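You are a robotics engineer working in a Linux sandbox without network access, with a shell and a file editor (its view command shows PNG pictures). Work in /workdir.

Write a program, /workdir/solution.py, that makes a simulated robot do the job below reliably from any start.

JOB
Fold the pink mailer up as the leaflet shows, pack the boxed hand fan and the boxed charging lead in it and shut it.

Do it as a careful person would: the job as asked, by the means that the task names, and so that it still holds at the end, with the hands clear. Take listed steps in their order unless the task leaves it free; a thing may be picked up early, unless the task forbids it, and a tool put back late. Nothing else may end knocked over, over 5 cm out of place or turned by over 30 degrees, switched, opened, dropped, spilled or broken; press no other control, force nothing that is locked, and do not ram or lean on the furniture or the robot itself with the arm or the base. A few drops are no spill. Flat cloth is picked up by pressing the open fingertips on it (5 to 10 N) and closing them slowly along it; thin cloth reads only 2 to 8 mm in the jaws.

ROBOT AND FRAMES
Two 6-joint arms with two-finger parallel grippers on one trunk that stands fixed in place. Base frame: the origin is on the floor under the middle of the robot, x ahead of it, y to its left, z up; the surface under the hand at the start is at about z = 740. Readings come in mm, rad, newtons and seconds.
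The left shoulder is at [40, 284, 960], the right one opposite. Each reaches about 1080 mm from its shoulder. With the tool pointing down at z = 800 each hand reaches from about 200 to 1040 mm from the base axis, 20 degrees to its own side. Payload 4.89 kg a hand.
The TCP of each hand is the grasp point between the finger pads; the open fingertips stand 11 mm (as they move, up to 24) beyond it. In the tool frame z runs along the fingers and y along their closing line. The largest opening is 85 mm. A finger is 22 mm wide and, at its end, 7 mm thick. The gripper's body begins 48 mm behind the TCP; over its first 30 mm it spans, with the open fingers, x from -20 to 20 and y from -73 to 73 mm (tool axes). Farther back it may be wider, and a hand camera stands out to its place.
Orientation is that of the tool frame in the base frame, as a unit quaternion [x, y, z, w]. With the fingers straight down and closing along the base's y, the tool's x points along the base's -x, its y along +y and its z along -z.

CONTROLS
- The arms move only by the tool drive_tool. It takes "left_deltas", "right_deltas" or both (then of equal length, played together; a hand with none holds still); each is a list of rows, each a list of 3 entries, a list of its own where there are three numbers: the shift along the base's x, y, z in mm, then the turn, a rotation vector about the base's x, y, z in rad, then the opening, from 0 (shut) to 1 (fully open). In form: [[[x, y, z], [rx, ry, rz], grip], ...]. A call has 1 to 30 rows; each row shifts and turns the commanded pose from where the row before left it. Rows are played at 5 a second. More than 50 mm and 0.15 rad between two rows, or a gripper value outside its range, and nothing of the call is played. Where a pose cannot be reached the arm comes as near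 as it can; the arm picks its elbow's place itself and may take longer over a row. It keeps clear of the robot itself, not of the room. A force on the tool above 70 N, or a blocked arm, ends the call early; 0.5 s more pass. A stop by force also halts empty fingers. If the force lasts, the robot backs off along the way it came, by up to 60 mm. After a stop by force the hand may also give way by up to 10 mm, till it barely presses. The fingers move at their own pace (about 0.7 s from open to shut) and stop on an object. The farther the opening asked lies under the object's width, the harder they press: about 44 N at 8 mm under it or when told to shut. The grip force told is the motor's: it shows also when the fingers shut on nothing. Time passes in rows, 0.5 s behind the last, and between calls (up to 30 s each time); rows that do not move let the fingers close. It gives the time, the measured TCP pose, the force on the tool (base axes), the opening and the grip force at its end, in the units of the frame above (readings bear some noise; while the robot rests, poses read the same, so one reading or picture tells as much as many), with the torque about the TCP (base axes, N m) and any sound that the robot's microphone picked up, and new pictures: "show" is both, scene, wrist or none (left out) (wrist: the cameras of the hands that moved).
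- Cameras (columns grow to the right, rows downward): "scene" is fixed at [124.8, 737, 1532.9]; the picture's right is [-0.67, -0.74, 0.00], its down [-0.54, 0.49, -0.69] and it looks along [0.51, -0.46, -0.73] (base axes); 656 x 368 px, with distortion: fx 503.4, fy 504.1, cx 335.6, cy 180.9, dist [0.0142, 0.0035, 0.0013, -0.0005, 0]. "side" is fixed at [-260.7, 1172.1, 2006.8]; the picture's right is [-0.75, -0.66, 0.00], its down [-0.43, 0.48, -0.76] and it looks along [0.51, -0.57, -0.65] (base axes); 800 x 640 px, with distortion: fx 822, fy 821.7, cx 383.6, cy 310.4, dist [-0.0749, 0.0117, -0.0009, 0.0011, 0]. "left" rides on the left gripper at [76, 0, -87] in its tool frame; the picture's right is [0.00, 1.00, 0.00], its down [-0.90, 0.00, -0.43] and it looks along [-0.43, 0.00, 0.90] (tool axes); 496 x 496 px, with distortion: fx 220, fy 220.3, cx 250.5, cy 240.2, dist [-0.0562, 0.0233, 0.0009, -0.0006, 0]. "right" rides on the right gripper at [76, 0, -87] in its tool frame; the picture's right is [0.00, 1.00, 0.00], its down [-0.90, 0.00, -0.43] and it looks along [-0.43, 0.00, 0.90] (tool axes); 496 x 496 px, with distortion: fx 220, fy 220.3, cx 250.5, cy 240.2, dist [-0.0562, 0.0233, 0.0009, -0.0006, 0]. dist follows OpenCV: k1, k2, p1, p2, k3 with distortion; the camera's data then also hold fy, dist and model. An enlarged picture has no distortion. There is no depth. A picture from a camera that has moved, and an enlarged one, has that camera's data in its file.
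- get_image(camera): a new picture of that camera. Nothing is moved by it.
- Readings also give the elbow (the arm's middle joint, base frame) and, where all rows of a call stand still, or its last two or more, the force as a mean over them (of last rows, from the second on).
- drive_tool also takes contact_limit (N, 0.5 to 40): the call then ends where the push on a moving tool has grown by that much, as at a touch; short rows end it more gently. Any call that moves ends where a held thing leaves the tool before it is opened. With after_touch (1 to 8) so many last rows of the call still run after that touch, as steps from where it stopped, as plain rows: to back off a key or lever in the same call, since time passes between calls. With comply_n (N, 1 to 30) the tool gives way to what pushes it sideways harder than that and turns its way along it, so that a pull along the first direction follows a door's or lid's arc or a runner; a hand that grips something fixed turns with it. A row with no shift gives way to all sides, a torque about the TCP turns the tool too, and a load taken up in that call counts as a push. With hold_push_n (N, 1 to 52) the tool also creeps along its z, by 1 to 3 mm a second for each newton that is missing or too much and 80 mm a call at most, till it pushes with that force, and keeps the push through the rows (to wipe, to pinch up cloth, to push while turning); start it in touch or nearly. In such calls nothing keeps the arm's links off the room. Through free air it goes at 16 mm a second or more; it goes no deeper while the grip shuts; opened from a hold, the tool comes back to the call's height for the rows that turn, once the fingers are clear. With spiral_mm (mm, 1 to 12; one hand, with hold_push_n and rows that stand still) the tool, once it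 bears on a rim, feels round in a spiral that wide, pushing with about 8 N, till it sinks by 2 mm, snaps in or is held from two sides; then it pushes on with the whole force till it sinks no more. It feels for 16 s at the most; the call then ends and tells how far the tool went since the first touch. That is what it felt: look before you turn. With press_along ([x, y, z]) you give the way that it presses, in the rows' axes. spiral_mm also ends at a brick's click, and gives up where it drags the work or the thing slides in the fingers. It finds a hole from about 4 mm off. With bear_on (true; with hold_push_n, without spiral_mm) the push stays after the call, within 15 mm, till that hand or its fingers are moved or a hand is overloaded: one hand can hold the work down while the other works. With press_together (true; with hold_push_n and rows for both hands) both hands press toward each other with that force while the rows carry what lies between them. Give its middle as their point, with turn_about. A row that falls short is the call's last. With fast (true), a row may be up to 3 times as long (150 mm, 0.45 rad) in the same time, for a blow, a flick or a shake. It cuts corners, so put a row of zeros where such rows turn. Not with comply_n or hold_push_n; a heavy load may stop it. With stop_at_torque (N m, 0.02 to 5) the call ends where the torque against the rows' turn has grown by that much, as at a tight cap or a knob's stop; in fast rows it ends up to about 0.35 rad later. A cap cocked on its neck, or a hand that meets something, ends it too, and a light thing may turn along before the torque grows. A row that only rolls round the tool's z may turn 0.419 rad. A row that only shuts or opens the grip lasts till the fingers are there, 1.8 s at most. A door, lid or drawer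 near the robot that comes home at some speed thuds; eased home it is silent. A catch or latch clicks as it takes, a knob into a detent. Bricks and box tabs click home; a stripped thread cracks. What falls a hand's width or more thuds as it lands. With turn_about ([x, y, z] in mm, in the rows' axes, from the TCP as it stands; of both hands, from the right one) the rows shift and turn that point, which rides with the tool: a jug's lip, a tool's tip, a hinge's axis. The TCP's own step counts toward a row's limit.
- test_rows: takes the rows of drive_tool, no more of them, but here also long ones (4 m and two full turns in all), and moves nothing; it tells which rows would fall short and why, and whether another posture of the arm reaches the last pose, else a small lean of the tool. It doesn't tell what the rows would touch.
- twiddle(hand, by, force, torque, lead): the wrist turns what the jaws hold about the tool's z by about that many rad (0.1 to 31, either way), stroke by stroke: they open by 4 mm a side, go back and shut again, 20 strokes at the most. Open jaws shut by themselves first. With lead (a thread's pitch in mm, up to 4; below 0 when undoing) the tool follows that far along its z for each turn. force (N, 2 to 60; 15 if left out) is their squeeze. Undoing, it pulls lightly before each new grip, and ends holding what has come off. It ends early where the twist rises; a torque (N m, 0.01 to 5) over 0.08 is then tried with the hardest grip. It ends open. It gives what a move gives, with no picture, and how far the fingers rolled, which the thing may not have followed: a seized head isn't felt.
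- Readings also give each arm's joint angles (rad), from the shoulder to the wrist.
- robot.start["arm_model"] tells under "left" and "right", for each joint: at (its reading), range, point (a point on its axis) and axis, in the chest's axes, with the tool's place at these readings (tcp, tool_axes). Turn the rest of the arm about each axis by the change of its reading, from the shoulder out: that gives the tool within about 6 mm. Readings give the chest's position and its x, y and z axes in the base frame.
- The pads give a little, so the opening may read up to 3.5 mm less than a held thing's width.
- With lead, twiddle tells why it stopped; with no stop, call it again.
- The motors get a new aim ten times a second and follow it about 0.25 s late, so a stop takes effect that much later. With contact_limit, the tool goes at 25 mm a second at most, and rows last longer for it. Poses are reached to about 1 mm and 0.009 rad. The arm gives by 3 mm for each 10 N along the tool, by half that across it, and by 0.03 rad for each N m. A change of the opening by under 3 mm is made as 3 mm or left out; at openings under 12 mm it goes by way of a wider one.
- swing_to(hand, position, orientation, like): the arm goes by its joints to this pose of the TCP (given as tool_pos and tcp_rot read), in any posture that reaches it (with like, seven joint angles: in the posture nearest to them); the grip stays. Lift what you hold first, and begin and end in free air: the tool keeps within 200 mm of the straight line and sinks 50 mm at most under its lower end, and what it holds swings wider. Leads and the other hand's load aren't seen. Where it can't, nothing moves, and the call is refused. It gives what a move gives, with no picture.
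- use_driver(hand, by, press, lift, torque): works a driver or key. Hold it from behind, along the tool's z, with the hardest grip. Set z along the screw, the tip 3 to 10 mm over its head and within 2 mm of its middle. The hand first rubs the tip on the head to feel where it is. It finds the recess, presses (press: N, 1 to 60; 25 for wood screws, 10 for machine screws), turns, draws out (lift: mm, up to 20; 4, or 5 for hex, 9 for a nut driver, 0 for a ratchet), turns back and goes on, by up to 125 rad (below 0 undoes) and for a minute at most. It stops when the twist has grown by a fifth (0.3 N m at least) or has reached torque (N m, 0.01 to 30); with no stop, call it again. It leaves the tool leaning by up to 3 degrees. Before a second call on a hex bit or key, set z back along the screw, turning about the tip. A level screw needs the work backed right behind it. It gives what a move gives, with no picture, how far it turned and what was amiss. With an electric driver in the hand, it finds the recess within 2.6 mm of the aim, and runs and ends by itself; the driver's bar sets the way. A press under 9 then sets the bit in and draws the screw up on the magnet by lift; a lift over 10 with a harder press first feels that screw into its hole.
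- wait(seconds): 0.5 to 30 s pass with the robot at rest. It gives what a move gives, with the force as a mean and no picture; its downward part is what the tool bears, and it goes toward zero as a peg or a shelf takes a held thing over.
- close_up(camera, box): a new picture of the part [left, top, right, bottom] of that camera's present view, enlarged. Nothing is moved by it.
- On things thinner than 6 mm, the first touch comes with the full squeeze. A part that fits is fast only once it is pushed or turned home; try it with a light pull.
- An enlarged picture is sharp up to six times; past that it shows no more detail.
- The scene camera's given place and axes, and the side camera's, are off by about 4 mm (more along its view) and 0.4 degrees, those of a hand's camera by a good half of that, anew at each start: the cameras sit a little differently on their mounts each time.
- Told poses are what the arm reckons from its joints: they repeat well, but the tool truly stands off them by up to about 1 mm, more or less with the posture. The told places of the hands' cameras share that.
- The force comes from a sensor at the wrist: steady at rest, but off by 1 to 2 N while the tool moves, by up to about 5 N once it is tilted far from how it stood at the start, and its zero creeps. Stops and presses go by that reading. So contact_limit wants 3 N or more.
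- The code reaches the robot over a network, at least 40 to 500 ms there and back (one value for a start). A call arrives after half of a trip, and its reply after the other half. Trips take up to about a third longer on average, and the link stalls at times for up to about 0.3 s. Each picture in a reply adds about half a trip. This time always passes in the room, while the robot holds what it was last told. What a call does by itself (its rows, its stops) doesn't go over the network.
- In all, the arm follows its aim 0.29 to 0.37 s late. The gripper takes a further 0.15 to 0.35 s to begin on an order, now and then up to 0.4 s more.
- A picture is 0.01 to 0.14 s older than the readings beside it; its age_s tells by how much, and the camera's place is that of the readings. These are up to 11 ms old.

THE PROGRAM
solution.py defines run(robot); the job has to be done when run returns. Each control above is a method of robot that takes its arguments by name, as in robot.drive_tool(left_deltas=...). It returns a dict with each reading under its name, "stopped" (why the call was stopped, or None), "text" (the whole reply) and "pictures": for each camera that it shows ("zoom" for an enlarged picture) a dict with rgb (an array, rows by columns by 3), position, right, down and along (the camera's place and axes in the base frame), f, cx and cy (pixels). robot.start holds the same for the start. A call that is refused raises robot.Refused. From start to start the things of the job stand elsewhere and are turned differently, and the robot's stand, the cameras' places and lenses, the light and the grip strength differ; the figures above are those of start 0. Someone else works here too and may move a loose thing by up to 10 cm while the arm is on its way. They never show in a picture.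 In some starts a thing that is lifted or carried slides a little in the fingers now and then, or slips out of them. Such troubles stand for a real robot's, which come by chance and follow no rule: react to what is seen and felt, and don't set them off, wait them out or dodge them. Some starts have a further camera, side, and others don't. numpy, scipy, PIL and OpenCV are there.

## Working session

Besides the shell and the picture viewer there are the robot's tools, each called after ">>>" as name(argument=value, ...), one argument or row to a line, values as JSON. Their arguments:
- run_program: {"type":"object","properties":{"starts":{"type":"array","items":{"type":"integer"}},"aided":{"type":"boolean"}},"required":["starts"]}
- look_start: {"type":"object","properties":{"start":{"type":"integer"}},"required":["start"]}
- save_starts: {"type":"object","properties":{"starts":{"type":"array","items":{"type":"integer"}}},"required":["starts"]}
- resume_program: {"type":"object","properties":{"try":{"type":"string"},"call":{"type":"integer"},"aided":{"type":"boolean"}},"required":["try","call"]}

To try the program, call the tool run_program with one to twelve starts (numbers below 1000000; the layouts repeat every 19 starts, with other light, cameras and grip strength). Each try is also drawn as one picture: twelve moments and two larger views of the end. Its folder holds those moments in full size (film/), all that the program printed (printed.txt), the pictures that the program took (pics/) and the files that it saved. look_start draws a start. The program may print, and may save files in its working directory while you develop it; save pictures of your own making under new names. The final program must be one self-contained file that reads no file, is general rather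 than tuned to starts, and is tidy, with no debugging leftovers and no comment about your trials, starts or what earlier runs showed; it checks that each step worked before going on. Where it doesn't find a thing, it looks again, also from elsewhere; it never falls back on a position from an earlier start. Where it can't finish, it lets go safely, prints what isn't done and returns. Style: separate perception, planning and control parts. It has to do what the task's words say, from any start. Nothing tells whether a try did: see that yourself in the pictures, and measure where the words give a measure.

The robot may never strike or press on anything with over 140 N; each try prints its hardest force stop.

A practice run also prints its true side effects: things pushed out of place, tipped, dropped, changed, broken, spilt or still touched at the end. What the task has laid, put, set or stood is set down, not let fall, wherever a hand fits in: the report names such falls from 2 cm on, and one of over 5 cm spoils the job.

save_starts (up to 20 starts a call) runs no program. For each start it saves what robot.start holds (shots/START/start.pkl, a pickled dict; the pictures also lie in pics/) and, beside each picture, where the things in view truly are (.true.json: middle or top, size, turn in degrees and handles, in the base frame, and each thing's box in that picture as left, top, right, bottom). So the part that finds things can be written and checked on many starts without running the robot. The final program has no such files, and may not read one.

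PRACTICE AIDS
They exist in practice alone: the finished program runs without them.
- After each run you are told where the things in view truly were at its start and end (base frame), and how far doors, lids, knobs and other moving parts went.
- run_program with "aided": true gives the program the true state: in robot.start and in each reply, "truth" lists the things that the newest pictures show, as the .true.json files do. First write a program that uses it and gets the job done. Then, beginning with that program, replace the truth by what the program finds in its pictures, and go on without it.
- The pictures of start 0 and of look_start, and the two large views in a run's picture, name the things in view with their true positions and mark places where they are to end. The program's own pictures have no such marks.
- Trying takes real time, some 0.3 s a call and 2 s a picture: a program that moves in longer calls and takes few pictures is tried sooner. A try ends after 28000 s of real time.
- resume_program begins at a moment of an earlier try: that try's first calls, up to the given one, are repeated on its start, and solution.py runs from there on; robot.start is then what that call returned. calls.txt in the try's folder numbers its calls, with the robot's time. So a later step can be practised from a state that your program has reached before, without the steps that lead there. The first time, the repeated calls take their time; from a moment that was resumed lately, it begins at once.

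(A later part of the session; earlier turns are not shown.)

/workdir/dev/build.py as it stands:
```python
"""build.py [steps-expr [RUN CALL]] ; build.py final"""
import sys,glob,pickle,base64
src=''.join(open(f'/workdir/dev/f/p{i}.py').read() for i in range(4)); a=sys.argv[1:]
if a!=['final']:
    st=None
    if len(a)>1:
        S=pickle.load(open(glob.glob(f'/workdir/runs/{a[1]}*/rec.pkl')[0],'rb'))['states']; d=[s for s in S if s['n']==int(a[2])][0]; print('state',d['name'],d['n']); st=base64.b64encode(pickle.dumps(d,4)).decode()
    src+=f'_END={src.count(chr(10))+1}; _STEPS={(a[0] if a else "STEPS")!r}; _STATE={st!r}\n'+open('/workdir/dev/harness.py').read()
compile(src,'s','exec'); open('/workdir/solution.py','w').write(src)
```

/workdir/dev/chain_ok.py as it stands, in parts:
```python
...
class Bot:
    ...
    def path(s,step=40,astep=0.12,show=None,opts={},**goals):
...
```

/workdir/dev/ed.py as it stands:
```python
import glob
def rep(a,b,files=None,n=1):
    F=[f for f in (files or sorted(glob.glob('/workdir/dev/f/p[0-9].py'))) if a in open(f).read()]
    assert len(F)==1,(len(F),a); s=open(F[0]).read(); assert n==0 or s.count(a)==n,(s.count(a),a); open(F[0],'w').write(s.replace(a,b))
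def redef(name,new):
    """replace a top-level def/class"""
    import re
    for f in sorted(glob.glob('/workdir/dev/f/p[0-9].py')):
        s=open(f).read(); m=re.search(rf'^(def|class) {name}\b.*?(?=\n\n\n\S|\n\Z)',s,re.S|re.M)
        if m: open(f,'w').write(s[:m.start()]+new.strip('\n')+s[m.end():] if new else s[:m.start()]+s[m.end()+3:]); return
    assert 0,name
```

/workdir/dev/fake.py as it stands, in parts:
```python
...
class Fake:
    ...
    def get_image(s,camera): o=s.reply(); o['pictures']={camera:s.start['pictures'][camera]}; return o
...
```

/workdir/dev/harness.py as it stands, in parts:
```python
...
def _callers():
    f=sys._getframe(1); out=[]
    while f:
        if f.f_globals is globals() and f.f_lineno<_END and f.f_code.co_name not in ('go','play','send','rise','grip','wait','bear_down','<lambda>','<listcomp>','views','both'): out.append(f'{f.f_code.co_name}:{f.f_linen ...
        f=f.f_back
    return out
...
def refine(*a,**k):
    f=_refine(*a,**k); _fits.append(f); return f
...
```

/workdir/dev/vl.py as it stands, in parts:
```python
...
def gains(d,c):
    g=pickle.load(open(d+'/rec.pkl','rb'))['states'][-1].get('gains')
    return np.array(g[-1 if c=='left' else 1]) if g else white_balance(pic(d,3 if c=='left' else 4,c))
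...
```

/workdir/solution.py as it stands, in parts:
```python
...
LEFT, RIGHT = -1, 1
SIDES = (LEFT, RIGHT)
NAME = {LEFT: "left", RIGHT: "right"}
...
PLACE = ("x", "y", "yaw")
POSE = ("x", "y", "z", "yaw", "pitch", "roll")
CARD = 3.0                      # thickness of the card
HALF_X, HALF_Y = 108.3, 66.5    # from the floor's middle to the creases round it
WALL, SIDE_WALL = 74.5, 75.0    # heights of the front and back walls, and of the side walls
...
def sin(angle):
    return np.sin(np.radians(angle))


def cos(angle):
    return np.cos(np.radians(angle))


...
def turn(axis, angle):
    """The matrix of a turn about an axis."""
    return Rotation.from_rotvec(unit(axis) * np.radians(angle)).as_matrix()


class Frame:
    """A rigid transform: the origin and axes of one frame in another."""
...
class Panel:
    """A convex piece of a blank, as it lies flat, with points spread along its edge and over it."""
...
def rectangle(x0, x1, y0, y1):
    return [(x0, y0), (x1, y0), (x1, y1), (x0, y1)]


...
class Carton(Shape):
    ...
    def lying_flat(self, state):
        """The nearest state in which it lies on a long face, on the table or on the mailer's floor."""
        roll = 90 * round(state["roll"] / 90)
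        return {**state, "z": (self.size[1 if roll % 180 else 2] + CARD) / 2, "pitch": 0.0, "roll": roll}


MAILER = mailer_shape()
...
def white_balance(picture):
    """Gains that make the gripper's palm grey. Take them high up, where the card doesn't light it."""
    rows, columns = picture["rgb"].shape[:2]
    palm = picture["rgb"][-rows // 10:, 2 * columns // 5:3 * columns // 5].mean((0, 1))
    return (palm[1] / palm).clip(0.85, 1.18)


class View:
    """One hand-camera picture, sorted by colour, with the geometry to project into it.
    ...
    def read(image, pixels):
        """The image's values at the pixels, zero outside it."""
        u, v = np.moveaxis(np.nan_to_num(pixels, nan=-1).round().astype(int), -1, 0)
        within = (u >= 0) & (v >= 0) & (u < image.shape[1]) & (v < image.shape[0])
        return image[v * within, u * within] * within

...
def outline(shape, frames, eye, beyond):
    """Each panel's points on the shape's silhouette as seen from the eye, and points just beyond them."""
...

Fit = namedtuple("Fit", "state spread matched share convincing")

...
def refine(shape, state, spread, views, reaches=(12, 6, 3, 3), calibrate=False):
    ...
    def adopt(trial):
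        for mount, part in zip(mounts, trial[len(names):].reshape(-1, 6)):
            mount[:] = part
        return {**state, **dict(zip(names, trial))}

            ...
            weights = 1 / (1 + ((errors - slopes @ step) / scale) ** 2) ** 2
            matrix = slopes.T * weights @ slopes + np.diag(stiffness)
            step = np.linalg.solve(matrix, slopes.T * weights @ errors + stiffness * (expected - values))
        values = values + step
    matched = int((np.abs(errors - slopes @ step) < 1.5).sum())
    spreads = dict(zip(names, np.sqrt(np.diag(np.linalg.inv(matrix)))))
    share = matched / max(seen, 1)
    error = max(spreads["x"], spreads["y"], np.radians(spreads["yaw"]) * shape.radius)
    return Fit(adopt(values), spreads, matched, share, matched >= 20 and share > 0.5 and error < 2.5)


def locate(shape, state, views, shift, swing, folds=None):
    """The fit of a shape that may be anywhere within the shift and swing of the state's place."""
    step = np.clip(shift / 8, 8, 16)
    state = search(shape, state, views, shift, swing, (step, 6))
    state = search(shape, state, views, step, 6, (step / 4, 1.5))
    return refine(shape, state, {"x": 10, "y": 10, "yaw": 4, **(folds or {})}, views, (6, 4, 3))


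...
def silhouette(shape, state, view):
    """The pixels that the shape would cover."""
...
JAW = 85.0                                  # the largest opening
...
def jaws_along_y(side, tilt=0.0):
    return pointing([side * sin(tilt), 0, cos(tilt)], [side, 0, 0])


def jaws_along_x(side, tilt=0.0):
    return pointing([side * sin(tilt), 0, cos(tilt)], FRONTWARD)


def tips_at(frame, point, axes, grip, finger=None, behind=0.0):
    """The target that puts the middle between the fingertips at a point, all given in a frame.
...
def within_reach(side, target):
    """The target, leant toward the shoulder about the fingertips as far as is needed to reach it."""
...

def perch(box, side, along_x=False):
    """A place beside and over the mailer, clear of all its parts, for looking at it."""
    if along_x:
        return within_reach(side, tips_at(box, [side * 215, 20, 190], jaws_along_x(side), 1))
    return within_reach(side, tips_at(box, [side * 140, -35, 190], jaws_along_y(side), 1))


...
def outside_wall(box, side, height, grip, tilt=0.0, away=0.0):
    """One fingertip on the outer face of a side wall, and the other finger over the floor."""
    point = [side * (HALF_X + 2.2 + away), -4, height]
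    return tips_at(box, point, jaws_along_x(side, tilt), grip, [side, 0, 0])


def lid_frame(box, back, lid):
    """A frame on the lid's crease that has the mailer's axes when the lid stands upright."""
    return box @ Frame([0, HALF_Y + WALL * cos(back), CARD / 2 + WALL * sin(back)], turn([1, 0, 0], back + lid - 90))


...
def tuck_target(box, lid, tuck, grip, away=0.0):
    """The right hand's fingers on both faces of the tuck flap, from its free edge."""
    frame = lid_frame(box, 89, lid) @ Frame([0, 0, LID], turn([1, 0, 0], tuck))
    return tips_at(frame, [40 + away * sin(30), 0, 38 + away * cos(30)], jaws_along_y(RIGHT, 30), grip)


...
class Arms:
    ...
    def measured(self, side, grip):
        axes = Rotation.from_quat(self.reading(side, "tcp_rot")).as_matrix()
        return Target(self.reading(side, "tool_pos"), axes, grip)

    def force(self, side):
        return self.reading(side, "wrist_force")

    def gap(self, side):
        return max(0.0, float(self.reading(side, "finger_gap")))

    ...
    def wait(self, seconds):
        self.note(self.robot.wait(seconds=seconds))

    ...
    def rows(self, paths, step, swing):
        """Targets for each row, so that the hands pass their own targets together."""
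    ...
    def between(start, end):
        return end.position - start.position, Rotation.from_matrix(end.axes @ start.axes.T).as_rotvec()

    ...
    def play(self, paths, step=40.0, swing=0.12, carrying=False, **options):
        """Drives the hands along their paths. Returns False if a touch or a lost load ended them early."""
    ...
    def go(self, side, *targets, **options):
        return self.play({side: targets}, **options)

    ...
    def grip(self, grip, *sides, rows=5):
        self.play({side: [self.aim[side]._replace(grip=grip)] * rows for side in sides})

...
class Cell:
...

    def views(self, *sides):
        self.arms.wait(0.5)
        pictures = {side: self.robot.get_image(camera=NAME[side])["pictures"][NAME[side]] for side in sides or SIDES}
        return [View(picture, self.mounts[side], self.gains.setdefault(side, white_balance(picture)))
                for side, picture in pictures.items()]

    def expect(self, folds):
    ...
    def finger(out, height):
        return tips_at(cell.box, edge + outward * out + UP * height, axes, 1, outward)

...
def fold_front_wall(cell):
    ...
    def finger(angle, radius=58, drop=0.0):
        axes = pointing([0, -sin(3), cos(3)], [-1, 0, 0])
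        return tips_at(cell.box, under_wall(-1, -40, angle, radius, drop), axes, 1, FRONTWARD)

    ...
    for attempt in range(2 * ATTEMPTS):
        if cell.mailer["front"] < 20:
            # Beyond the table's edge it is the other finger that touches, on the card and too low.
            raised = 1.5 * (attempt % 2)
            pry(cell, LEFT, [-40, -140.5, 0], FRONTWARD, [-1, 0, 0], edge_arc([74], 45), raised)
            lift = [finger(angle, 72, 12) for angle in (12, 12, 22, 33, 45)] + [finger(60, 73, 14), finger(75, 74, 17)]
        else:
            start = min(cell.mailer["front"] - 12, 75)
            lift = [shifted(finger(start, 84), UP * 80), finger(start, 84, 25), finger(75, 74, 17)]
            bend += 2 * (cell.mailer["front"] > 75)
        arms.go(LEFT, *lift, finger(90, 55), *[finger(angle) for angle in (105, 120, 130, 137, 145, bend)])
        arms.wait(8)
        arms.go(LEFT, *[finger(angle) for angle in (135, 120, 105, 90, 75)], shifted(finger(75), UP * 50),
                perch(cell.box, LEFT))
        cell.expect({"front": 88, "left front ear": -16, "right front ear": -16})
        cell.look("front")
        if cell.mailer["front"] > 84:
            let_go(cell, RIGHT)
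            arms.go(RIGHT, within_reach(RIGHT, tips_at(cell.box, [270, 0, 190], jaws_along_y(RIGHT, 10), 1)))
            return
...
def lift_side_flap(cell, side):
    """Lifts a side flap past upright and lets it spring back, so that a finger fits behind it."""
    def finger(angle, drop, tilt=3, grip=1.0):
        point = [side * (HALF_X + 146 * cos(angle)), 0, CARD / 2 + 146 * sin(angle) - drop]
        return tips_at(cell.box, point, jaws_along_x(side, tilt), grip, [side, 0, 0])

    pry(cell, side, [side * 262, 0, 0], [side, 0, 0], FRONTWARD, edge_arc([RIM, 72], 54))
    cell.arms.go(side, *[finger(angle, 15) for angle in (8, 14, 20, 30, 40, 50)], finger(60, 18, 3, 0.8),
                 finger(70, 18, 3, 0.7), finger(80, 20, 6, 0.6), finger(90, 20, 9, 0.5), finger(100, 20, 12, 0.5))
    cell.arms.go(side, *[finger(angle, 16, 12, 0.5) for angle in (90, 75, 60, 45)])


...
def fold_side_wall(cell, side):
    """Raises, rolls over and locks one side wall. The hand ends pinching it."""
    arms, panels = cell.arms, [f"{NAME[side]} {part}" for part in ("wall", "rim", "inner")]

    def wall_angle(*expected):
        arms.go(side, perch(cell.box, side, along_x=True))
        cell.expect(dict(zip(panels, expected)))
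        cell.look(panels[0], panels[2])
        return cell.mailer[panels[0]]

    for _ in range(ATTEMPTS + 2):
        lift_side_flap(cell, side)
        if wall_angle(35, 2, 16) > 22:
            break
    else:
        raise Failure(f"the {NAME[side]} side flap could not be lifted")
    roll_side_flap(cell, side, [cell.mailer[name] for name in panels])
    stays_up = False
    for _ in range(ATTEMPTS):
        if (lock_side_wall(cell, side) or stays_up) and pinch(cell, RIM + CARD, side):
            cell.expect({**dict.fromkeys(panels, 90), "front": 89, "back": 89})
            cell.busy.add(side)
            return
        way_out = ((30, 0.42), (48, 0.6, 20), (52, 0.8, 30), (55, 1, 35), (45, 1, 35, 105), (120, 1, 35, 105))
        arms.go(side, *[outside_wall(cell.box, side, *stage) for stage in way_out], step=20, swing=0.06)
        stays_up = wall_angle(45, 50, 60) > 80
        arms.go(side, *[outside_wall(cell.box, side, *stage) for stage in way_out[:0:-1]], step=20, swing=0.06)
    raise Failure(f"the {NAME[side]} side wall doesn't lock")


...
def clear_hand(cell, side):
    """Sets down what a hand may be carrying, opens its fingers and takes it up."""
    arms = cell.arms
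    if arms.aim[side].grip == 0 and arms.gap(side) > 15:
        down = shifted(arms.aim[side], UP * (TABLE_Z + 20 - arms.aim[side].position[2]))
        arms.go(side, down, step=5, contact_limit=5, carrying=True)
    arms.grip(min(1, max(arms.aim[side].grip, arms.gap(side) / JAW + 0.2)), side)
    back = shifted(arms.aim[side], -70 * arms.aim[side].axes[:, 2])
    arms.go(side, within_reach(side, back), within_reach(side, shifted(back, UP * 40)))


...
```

View /workdir/pics/a.png

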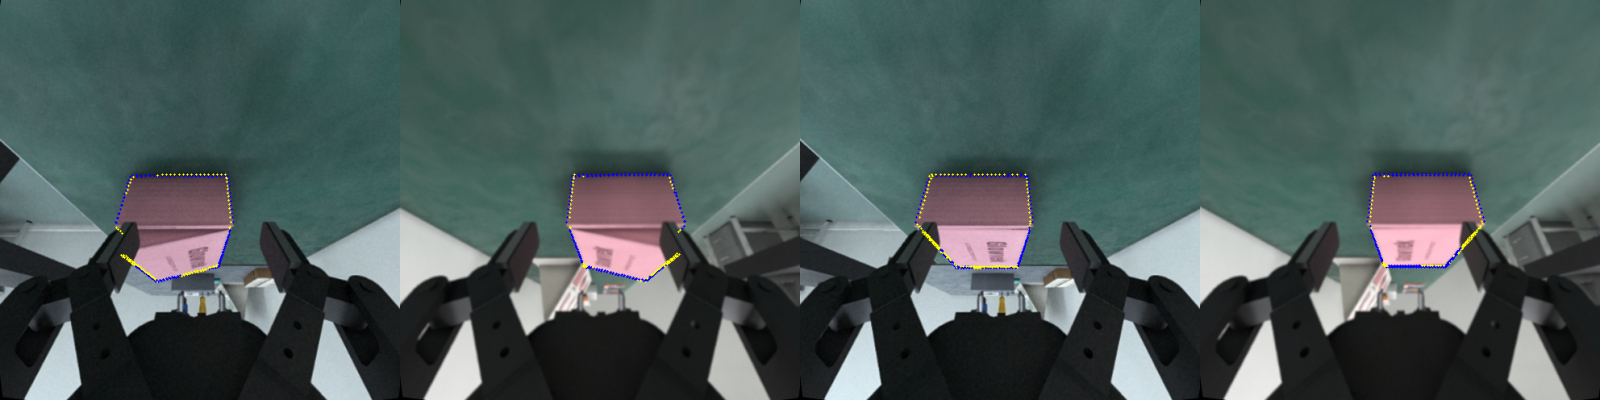

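```bash
cd /workdir/dev; python3 build.py final; awk 'length>110{print FILENAME":"FNR": "length": "$0}' f/p*.py; python3 -m pyflakes ../solution.py 2>&1 | head; python3 - <<'E'
import re,ast
s=open('/workdir/solution.py').read(); t=ast.parse(s)
names=[n.name for n in ast.walk(t) if isinstance(n,(ast.FunctionDef,ast.ClassDef))]+[x.id for n in t.body if isinstance(n,ast.Assign) for g in n.targets for x in ast.walk(g) if isinstance(x,ast.Name)]
print([n for n in names if len(re.findall(rf'\b{n}\b',s))<2])
print(re.findall(r'.*\.spread.*',s))
for f in ast.walk(t):
    if isinstance(f,ast.FunctionDef):
        st={x.id for x in ast.walk(f) if isinstance(x,ast.Name) and isinstance(x.ctx,ast.Store)}|{a.arg for a in f.args.args}
        ld={x.id for x in ast.walk(f) if isinstance(x,ast.Name) and isinstance(x.ctx,ast.Load)}
        if st-ld-{'_','self','cls'}: print(f.name,st-ld)
E
```

```text
f/p0.py:190: 114:             panels += [Panel(f"{side} end", "top", (s * x, 0), (s, 0), rectangle(s * x, s * (x + height), -y, y)),
f/p0.py:191: 115:                        Panel(f"{side} side", "top", (0, s * y), (0, s), rectangle(-x, x, s * y, s * (y + height)))]
f/p1.py:56: 113:         return self.nominal @ Frame(self.mount[:3], Rotation.from_rotvec(np.radians(self.mount[3:])).as_matrix())
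f/p1.py:221: 111:             fits.append(locate(shape, {**shape.rest, "x": x, "y": y, "yaw": yaw}, [view], shape.radius, swing))
f/p1.py:260: 113:     free = max((refine(carton, state, dict.fromkeys(POSE, 15), views, (8, 4, 3)) for state in states), key=merit)
f/p1.py:261: 114:     flat = refine(carton, carton.lying_flat(free.state), {**dict.fromkeys(PLACE, 15), "z": 0.5}, views, (8, 4, 3))
f/p1.py:282: 113:         seen = sum(float(np.vdot(image, silhouette(shape, trial, view))) for image, view in zip(evidence, views))
f/p2.py:168: 117:     return box @ Frame([0, HALF_Y + WALL * cos(back), CARD / 2 + WALL * sin(back)], turn([1, 0, 0], back + lid - 90))
f/p2.py:174: 111:     return tips_at(frame, [side * (50 + away * sin(25)), 0, 86 + away * cos(25)], jaws_along_y(side, 25), grip)
f/p2.py:222: 112:     return max((box @ Frame([out, back, 0]) for out in (280, 330, 380) for back in (0, 60, -60, 120)), key=room)
f/p2.py:249: 116:     bends = [(gap, 0), (gap + 7, 0), (gap + 13, 6), (gap + 13, 40), (gap + 30, 47), (61 + 7 * grip, 87 + 12 * grip)]
f/p2.py:250: 121:     profile = np.vstack([np.linspace(a, b, int(np.hypot(*np.subtract(a, b)) / 3) + 2) for a, b in zip(bends, bends[1:])])
f/p3.py:67: 115:             return sum(np.linalg.norm(self.between(self.aim[side], goal)[0]) for side, goal in rows[index].items())
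f/p3.py:88: 122:             elif "out of reach" in self.reply["text"] and np.linalg.norm(measured.position - self.aim[side].position) > 8:
f/p3.py:137: 117:         pictures = {side: self.robot.get_image(camera=NAME[side])["pictures"][NAME[side]] for side in sides or SIDES}
f/p3.py:183: 113:         cell.arms.play({side: [within_reach(side, tips_at(square, [side * 140, 40, 170], jaws_along_y(side), 1))]
f/p3.py:189: 114:         cell.mailer = refine(MAILER, second.state, {"x": 20, "y": 20, "yaw": 5}, high + low, calibrate=True).state
f/p3.py:315: 119:             lift = [finger(angle, 72, 12) for angle in (12, 12, 22, 33, 45)] + [finger(60, 73, 14), finger(75, 74, 17)]
f/p3.py:354: 116:             lift = [(4, 269, 5), (9, 268, 7), (15, 267, 7), (22, 267, 7), (30, 267, 7), (38, 268, 8), (46, 269, 10),
f/p3.py:355: 124:                     (55, 270, 13), (65, 271, 16), (75, 271, 20), (85, 271, 20), (95, 271, 20), (105, 250, 0), (115, 240, 0)]
f/p3.py:356: 122:             arms.go(LEFT, *[finger(*point, tilt=3, grip=1) for point in lift], finger(125, 245, tilt=20, grip=1), step=30)
f/p3.py:416: 113:         return tips_at(lid_frame(cell.box, back, lid), [130 + away, 0, 74 + away], jaws_along_y(RIGHT, 45), grip)
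f/p3.py:455: 114:                  finger(70, 18, 3, 0.7), finger(80, 20, 6, 0.6), finger(90, 20, 9, 0.5), finger(100, 20, 12, 0.5))
f/p3.py:468: 112:         return tips_at(cell.box, [side * x, -4, max(z, 62 if wall < 80 else 0)], jaws_along_x(side, tilt), grip,
f/p3.py:526: 111:         arms.go(side, *[outside_wall(cell.box, side, *stage) for stage in way_out[:0:-1]], step=20, swing=0.06)
f/p3.py:639: 111:     arms.grip(min(1, max(arms.aim[RIGHT].grip, max(arms.gap(RIGHT), grasp.width) / JAW + 0.12)), RIGHT, rows=6)
f/p3.py:727: 113:             arms.go(RIGHT, *[tuck_target(box, -8 - (angle - 65) / 3, angle, 0) for angle in range(105, 60, -10)])
f/p3.py:747: 117:         arms.play({side: [tips_at(cell.box, [side * 175, -20, 228], jaws_along_y(side, 10), 0.6)] for side in SIDES})
python3.13: No module named pyflakes
['run', '__matmul__']
[]
search {'row'}
```

```bash
cd /workdir/dev; mkdir -p v/051; cp f/p*.py v/051/; cat > /tmp/e.py <<'E'
import sys; sys.path.insert(0,'/workdir/dev')
from ed import *
rep('''            panels += [Panel(f"{side} end", "top", (s * x, 0), (s, 0), rectangle(s * x, s * (x + height), -y, y)),
                       Panel(f"{side} side", "top", (0, s * y), (0, s), rectangle(-x, x, s * y, s * (y + height)))]
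''','''            panels += [
                Panel(f"{side} end", "top", (s * x, 0), (s, 0), rectangle(s * x, s * (x + height), -y, y)),
                Panel(f"{side} side", "top", (0, s * y), (0, s), rectangle(-x, x, s * y, s * (y + height))),
            ]
''')
rep('''        return self.nominal @ Frame(self.mount[:3], Rotation.from_rotvec(np.radians(self.mount[3:])).as_matrix())
''','''        axes = Rotation.from_rotvec(np.radians(self.mount[3:])).as_matrix()
        return self.nominal @ Frame(self.mount[:3], axes)
''')
rep('''            fits.append(locate(shape, {**shape.rest, "x": x, "y": y, "yaw": yaw}, [view], shape.radius, swing))
''','''            guess = {**shape.rest, "x": x, "y": y, "yaw": yaw}
            fits.append(locate(shape, guess, [view], shape.radius, swing))
''')
rep('''    free = max((refine(carton, state, dict.fromkeys(POSE, 15), views, (8, 4, 3)) for state in states), key=merit)
    flat = refine(carton, carton.lying_flat(free.state), {**dict.fromkeys(PLACE, 15), "z": 0.5}, views, (8, 4, 3))
''','''    reaches = (8, 4, 3)
    free = max((refine(carton, state, dict.fromkeys(POSE, 15), views, reaches) for state in states), key=merit)
    flat = refine(carton, carton.lying_flat(free.state), {**dict.fromkeys(PLACE, 15), "z": 0.5}, views, reaches)
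'''.replace('''    free = max((refine(carton, state, dict.fromkeys(POSE, 15), views, reaches) for state in states), key=merit)
    flat = refine(carton, carton.lying_flat(free.state), {**dict.fromkeys(PLACE, 15), "z": 0.5}, views, reaches)
''','''    tumbling, sliding = dict.fromkeys(POSE, 15), {**dict.fromkeys(PLACE, 15), "z": 0.5}
    free = max((refine(carton, state, tumbling, views, reaches) for state in states), key=merit)
    flat = refine(carton, carton.lying_flat(free.state), sliding, views, reaches)
'''))
rep('''        seen = sum(float(np.vdot(image, silhouette(shape, trial, view))) for image, view in zip(evidence, views))
''','''        seen = sum(float(np.vdot(image, silhouette(shape, trial, view)))
                   for image, view in zip(evidence, views))
''')
rep('"state spread matched share convincing"','"state matched share convincing"')
rep('Fit(adopt(values), spreads, matched,','Fit(adopt(values), matched,')
rep('''    return box @ Frame([0, HALF_Y + WALL * cos(back), CARD / 2 + WALL * sin(back)], turn([1, 0, 0], back + lid - 90))
''','''    crease = [0, HALF_Y + WALL * cos(back), CARD / 2 + WALL * sin(back)]
    return box @ Frame(crease, turn([1, 0, 0], back + lid - 90))
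''')
rep('''    return tips_at(frame, [side * (50 + away * sin(25)), 0, 86 + away * cos(25)], jaws_along_y(side, 25), grip)
''','''    point = [side * (50 + away * sin(25)), 0, 86 + away * cos(25)]
    return tips_at(frame, point, jaws_along_y(side, 25), grip)
''')
rep('''    return max((box @ Frame([out, back, 0]) for out in (280, 330, 380) for back in (0, 60, -60, 120)), key=room)
''','''    return max((box @ Frame([*place, 0]) for place in product((280, 330, 380), (0, 60, -60, 120))), key=room)
''')
rep('''    bends = [(gap, 0), (gap + 7, 0), (gap + 13, 6), (gap + 13, 40), (gap + 30, 47), (61 + 7 * grip, 87 + 12 * grip)]
    profile = np.vstack([np.linspace(a, b, int(np.hypot(*np.subtract(a, b)) / 3) + 2) for a, b in zip(bends, bends[1:])])
''','''    bends = np.array([(gap, 0), (gap + 7, 0), (gap + 13, 6), (gap + 13, 40), (gap + 30, 47),
                      (61 + 7 * grip, 87 + 12 * grip)])
    profile = np.vstack([np.linspace(a, b, int(np.hypot(*(b - a)) / 3) + 2) for a, b in zip(bends, bends[1:])])
'''.replace('''    profile = np.vstack([np.linspace(a, b, int(np.hypot(*(b - a)) / 3) + 2) for a, b in zip(bends, bends[1:])])
''','''    profile = np.vstack([np.linspace(a, b, int(np.linalg.norm(b - a) / 3) + 2)
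                         for a, b in zip(bends, bends[1:])])
'''))
rep('''            return sum(np.linalg.norm(self.between(self.aim[side], goal)[0]) for side, goal in rows[index].items())
''','''            return sum(self.off_aim(side, goal) for side, goal in rows[index].items())
''')
rep('''    def force(self, side):''','''    def off_aim(self, side, target):
        return np.linalg.norm(target.position - self.aim[side].position)

    def force(self, side):''')
rep('''np.linalg.norm(measured.position - self.aim[side].position) > 8:''','''self.off_aim(side, measured) > 8:''')
rep('''    def views(self, *sides):
        self.arms.wait(0.5)
        pictures = {side: self.robot.get_image(camera=NAME[side])["pictures"][NAME[side]] for side in sides or SIDES}
        return [View(picture, self.mounts[side], self.gains.setdefault(side, white_balance(picture)))
                for side, picture in pictures.items()]
''','''    def view(self, side):
        picture = self.robot.get_image(camera=NAME[side])["pictures"][NAME[side]]
        return View(picture, self.mounts[side], self.gains.setdefault(side, white_balance(picture)))

    def views(self, *sides):
        self.arms.wait(0.5)
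        return [self.view(side) for side in sides or SIDES]
''')
rep('''        cell.arms.play({side: [within_reach(side, tips_at(square, [side * 140, 40, 170], jaws_along_y(side), 1))]
                        for side in SIDES})
''','''        cell.arms.play({side: [over_blank(square, side)] for side in SIDES})
''')
rep('''def perch(box, side, along_x=False):''','''def over_blank(box, side):
    """A place over that side of the flat mailer, for a close look at its outline."""
    return within_reach(side, tips_at(box, [side * 140, 40, 170], jaws_along_y(side), 1))


def perch(box, side, along_x=False):''')
rep('''        cell.mailer = refine(MAILER, second.state, {"x": 20, "y": 20, "yaw": 5}, high + low, calibrate=True).state
''','''        spread = {"x": 20, "y": 20, "yaw": 5}
        cell.mailer = refine(MAILER, second.state, spread, high + low, calibrate=True).state
''')
rep('''            lift = [finger(angle, 72, 12) for angle in (12, 12, 22, 33, 45)] + [finger(60, 73, 14), finger(75, 74, 17)]
''','''            lift = [finger(angle, 72, 12) for angle in (12, 12, 22, 33, 45)] + [finger(60, 73, 14)]
''')
rep('''finger(start, 84, 25), finger(75, 74, 17)]''','''finger(start, 84, 25)]''')
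rep('''        arms.go(LEFT, *lift, finger(90, 55), *[finger(angle) for angle in (105, 120, 130, 137, 145, bend)])
''','''        arms.go(LEFT, *lift, finger(75, 74, 17), finger(90, 55),
                *[finger(angle) for angle in (105, 120, 130, 137, 145, bend)])
''')
rep('''            lift = [(4, 269, 5), (9, 268, 7), (15, 267, 7), (22, 267, 7), (30, 267, 7), (38, 268, 8), (46, 269, 10),
                    (55, 270, 13), (65, 271, 16), (75, 271, 20), (85, 271, 20), (95, 271, 20), (105, 250, 0), (115, 240, 0)]
            arms.go(LEFT, *[finger(*point, tilt=3, grip=1) for point in lift], finger(125, 245, tilt=20, grip=1), step=30)
''','''            lift = [(4, 269, 5), (9, 268, 7), (15, 267, 7), (22, 267, 7), (30, 267, 7), (38, 268, 8),
                    (46, 269, 10), (55, 270, 13), (65, 271, 16), (75, 271, 20), (85, 271, 20), (95, 271, 20),
                    (105, 250, 0), (115, 240, 0)]
            arms.go(LEFT, *[finger(*point, tilt=3, grip=1) for point in lift],
                    finger(125, 245, tilt=20, grip=1), step=30)
''')
rep('''    cell.arms.go(side, *[finger(angle, 15) for angle in (8, 14, 20, 30, 40, 50)], finger(60, 18, 3, 0.8),
                 finger(70, 18, 3, 0.7), finger(80, 20, 6, 0.6), finger(90, 20, 9, 0.5), finger(100, 20, 12, 0.5))
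''','''    cell.arms.go(side, *[finger(angle, 15) for angle in (8, 14, 20, 30, 40, 50)],
                 finger(60, 18, 3, 0.8), finger(70, 18, 3, 0.7), finger(80, 20, 6, 0.6),
                 finger(90, 20, 9, 0.5), finger(100, 20, 12, 0.5))
''')
rep('''        return tips_at(cell.box, [side * x, -4, max(z, 62 if wall < 80 else 0)], jaws_along_x(side, tilt), grip,
                       [-side, 0, 0], behind=5)
''','''        point = [side * x, -4, max(z, 62 if wall < 80 else 0)]
        return tips_at(cell.box, point, jaws_along_x(side, tilt), grip, [-side, 0, 0], behind=5)
''')
rep('''        way_out = ((30, 0.42), (48, 0.6, 20), (52, 0.8, 30), (55, 1, 35), (45, 1, 35, 105), (120, 1, 35, 105))
        arms.go(side, *[outside_wall(cell.box, side, *stage) for stage in way_out], step=20, swing=0.06)
        stays_up = wall_angle(45, 50, 60) > 80
        arms.go(side, *[outside_wall(cell.box, side, *stage) for stage in way_out[:0:-1]], step=20, swing=0.06)
''','''        way_out = ((30, 0.42), (48, 0.6, 20), (52, 0.8, 30), (55, 1, 35), (45, 1, 35, 105), (120, 1, 35, 105))
        ease(way_out)
        stays_up = wall_angle(45, 50, 60) > 80
        ease(way_out[:0:-1])
''')
rep('''        return cell.mailer[panels[0]]

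''','''        return cell.mailer[panels[0]]

    def ease(stages):
        arms.go(side, *[outside_wall(cell.box, side, *stage) for stage in stages], step=20, swing=0.06)

''')
rep('''    arms.grip(min(1, max(arms.aim[RIGHT].grip, max(arms.gap(RIGHT), grasp.width) / JAW + 0.12)), RIGHT, rows=6)
''','''    loose = max(arms.gap(RIGHT), grasp.width) / JAW + 0.12
    arms.grip(np.clip(loose, arms.aim[RIGHT].grip, 1), RIGHT, rows=6)
''')
rep('''    arms.grip(min(1, max(arms.aim[side].grip, arms.gap(side) / JAW + 0.2)), side)
''','''    arms.grip(np.clip(arms.gap(side) / JAW + 0.2, arms.aim[side].grip, 1), side)
''')
rep('''            arms.go(RIGHT, *[tuck_target(box, -8 - (angle - 65) / 3, angle, 0) for angle in range(105, 60, -10)])
''','''            arms.go(RIGHT, *[tuck_target(box, -8 - extra / 3, 65 + extra, 0) for extra in range(40, -1, -10)])
''')
rep('''        arms.play({side: [tips_at(cell.box, [side * 175, -20, 228], jaws_along_y(side, 10), 0.6)] for side in SIDES})
''','''        arms.play({side: [tips_at(cell.box, [side * 175, -20, 228], jaws_along_y(side, 10), 0.6)]
                   for side in SIDES})
''')
E
python3 /tmp/e.py; sed -i "s/'views','both')/'views','view','both','ease')/" harness.py; awk 'length>110{print FILENAME":"FNR": "length": "$0}' f/p*.py; python3 build.py final; wc ../solution.py; tail -22 ../solution.py; python3 -c "
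for n in range(200,240): print(n,n%19,end='; ')"
```

```text
f/p3.py:424: 113:         return tips_at(lid_frame(cell.box, back, lid), [130 + away, 0, 74 + away], jaws_along_y(RIGHT, 45), grip)
 1724  9928 81564 ../solution.py
    ("pack the boxed charging lead", pack_lead),
    ("pack the boxed hand fan", pack_fan),
    ("bend the tuck flap", bend_tuck_flap),
    ("shut the lid", shut_lid),
)


def run(robot):
    cell = Cell(robot)
    for index, (_, step) in enumerate(STEPS):
        try:
            step(cell)
        except (Failure, robot.Refused) as error:
            print(f"Stopped: {error}. Not done: {'; '.join(name for name, _ in STEPS[index:])}.")
            break
    else:
        print("The mailer is folded, packed and shut.")
    for side in SIDES:
        try:
            clear_hand(cell, side)
        except (Failure, robot.Refused) as error:
            print(f"The {NAME[side]} hand could not be taken clear: {error}.")
200 10; 201 11; 202 12; 203 13; 204 14; 205 15; 206 16; 207 17; 208 18; 209 0; 210 1; 211 2; 212 3; 213 4; 214 5; 215 6; 216 7; 217 8; 218 9; 219 10; 220 11; 221 12; 222 13; 223 14; 224 15; 225 16; 226 17; 227 18; 228 0; 229 1; 230 2; 231 3; 232 4; 233 5; 234 6; 235 7; 236 8; 237 9; 238 10; 239 11; 
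```

```bash
cd /workdir/dev; cat > /tmp/e.py <<'E'
import sys; sys.path.insert(0,'/workdir/dev')
from ed import *
rep('''        return tips_at(lid_frame(cell.box, back, lid), [130 + away, 0, 74 + away], jaws_along_y(RIGHT, 45), grip)
''','''        frame = lid_frame(cell.box, back, lid)
        return tips_at(frame, [130 + away, 0, 74 + away], jaws_along_y(RIGHT, 45), grip)
''')
E
python3 /tmp/e.py; python3 build.py final; grep -c HARNESS ../solution.py; mkdir -p v/052; cp f/p*.py v/052/
```

```text
0
```

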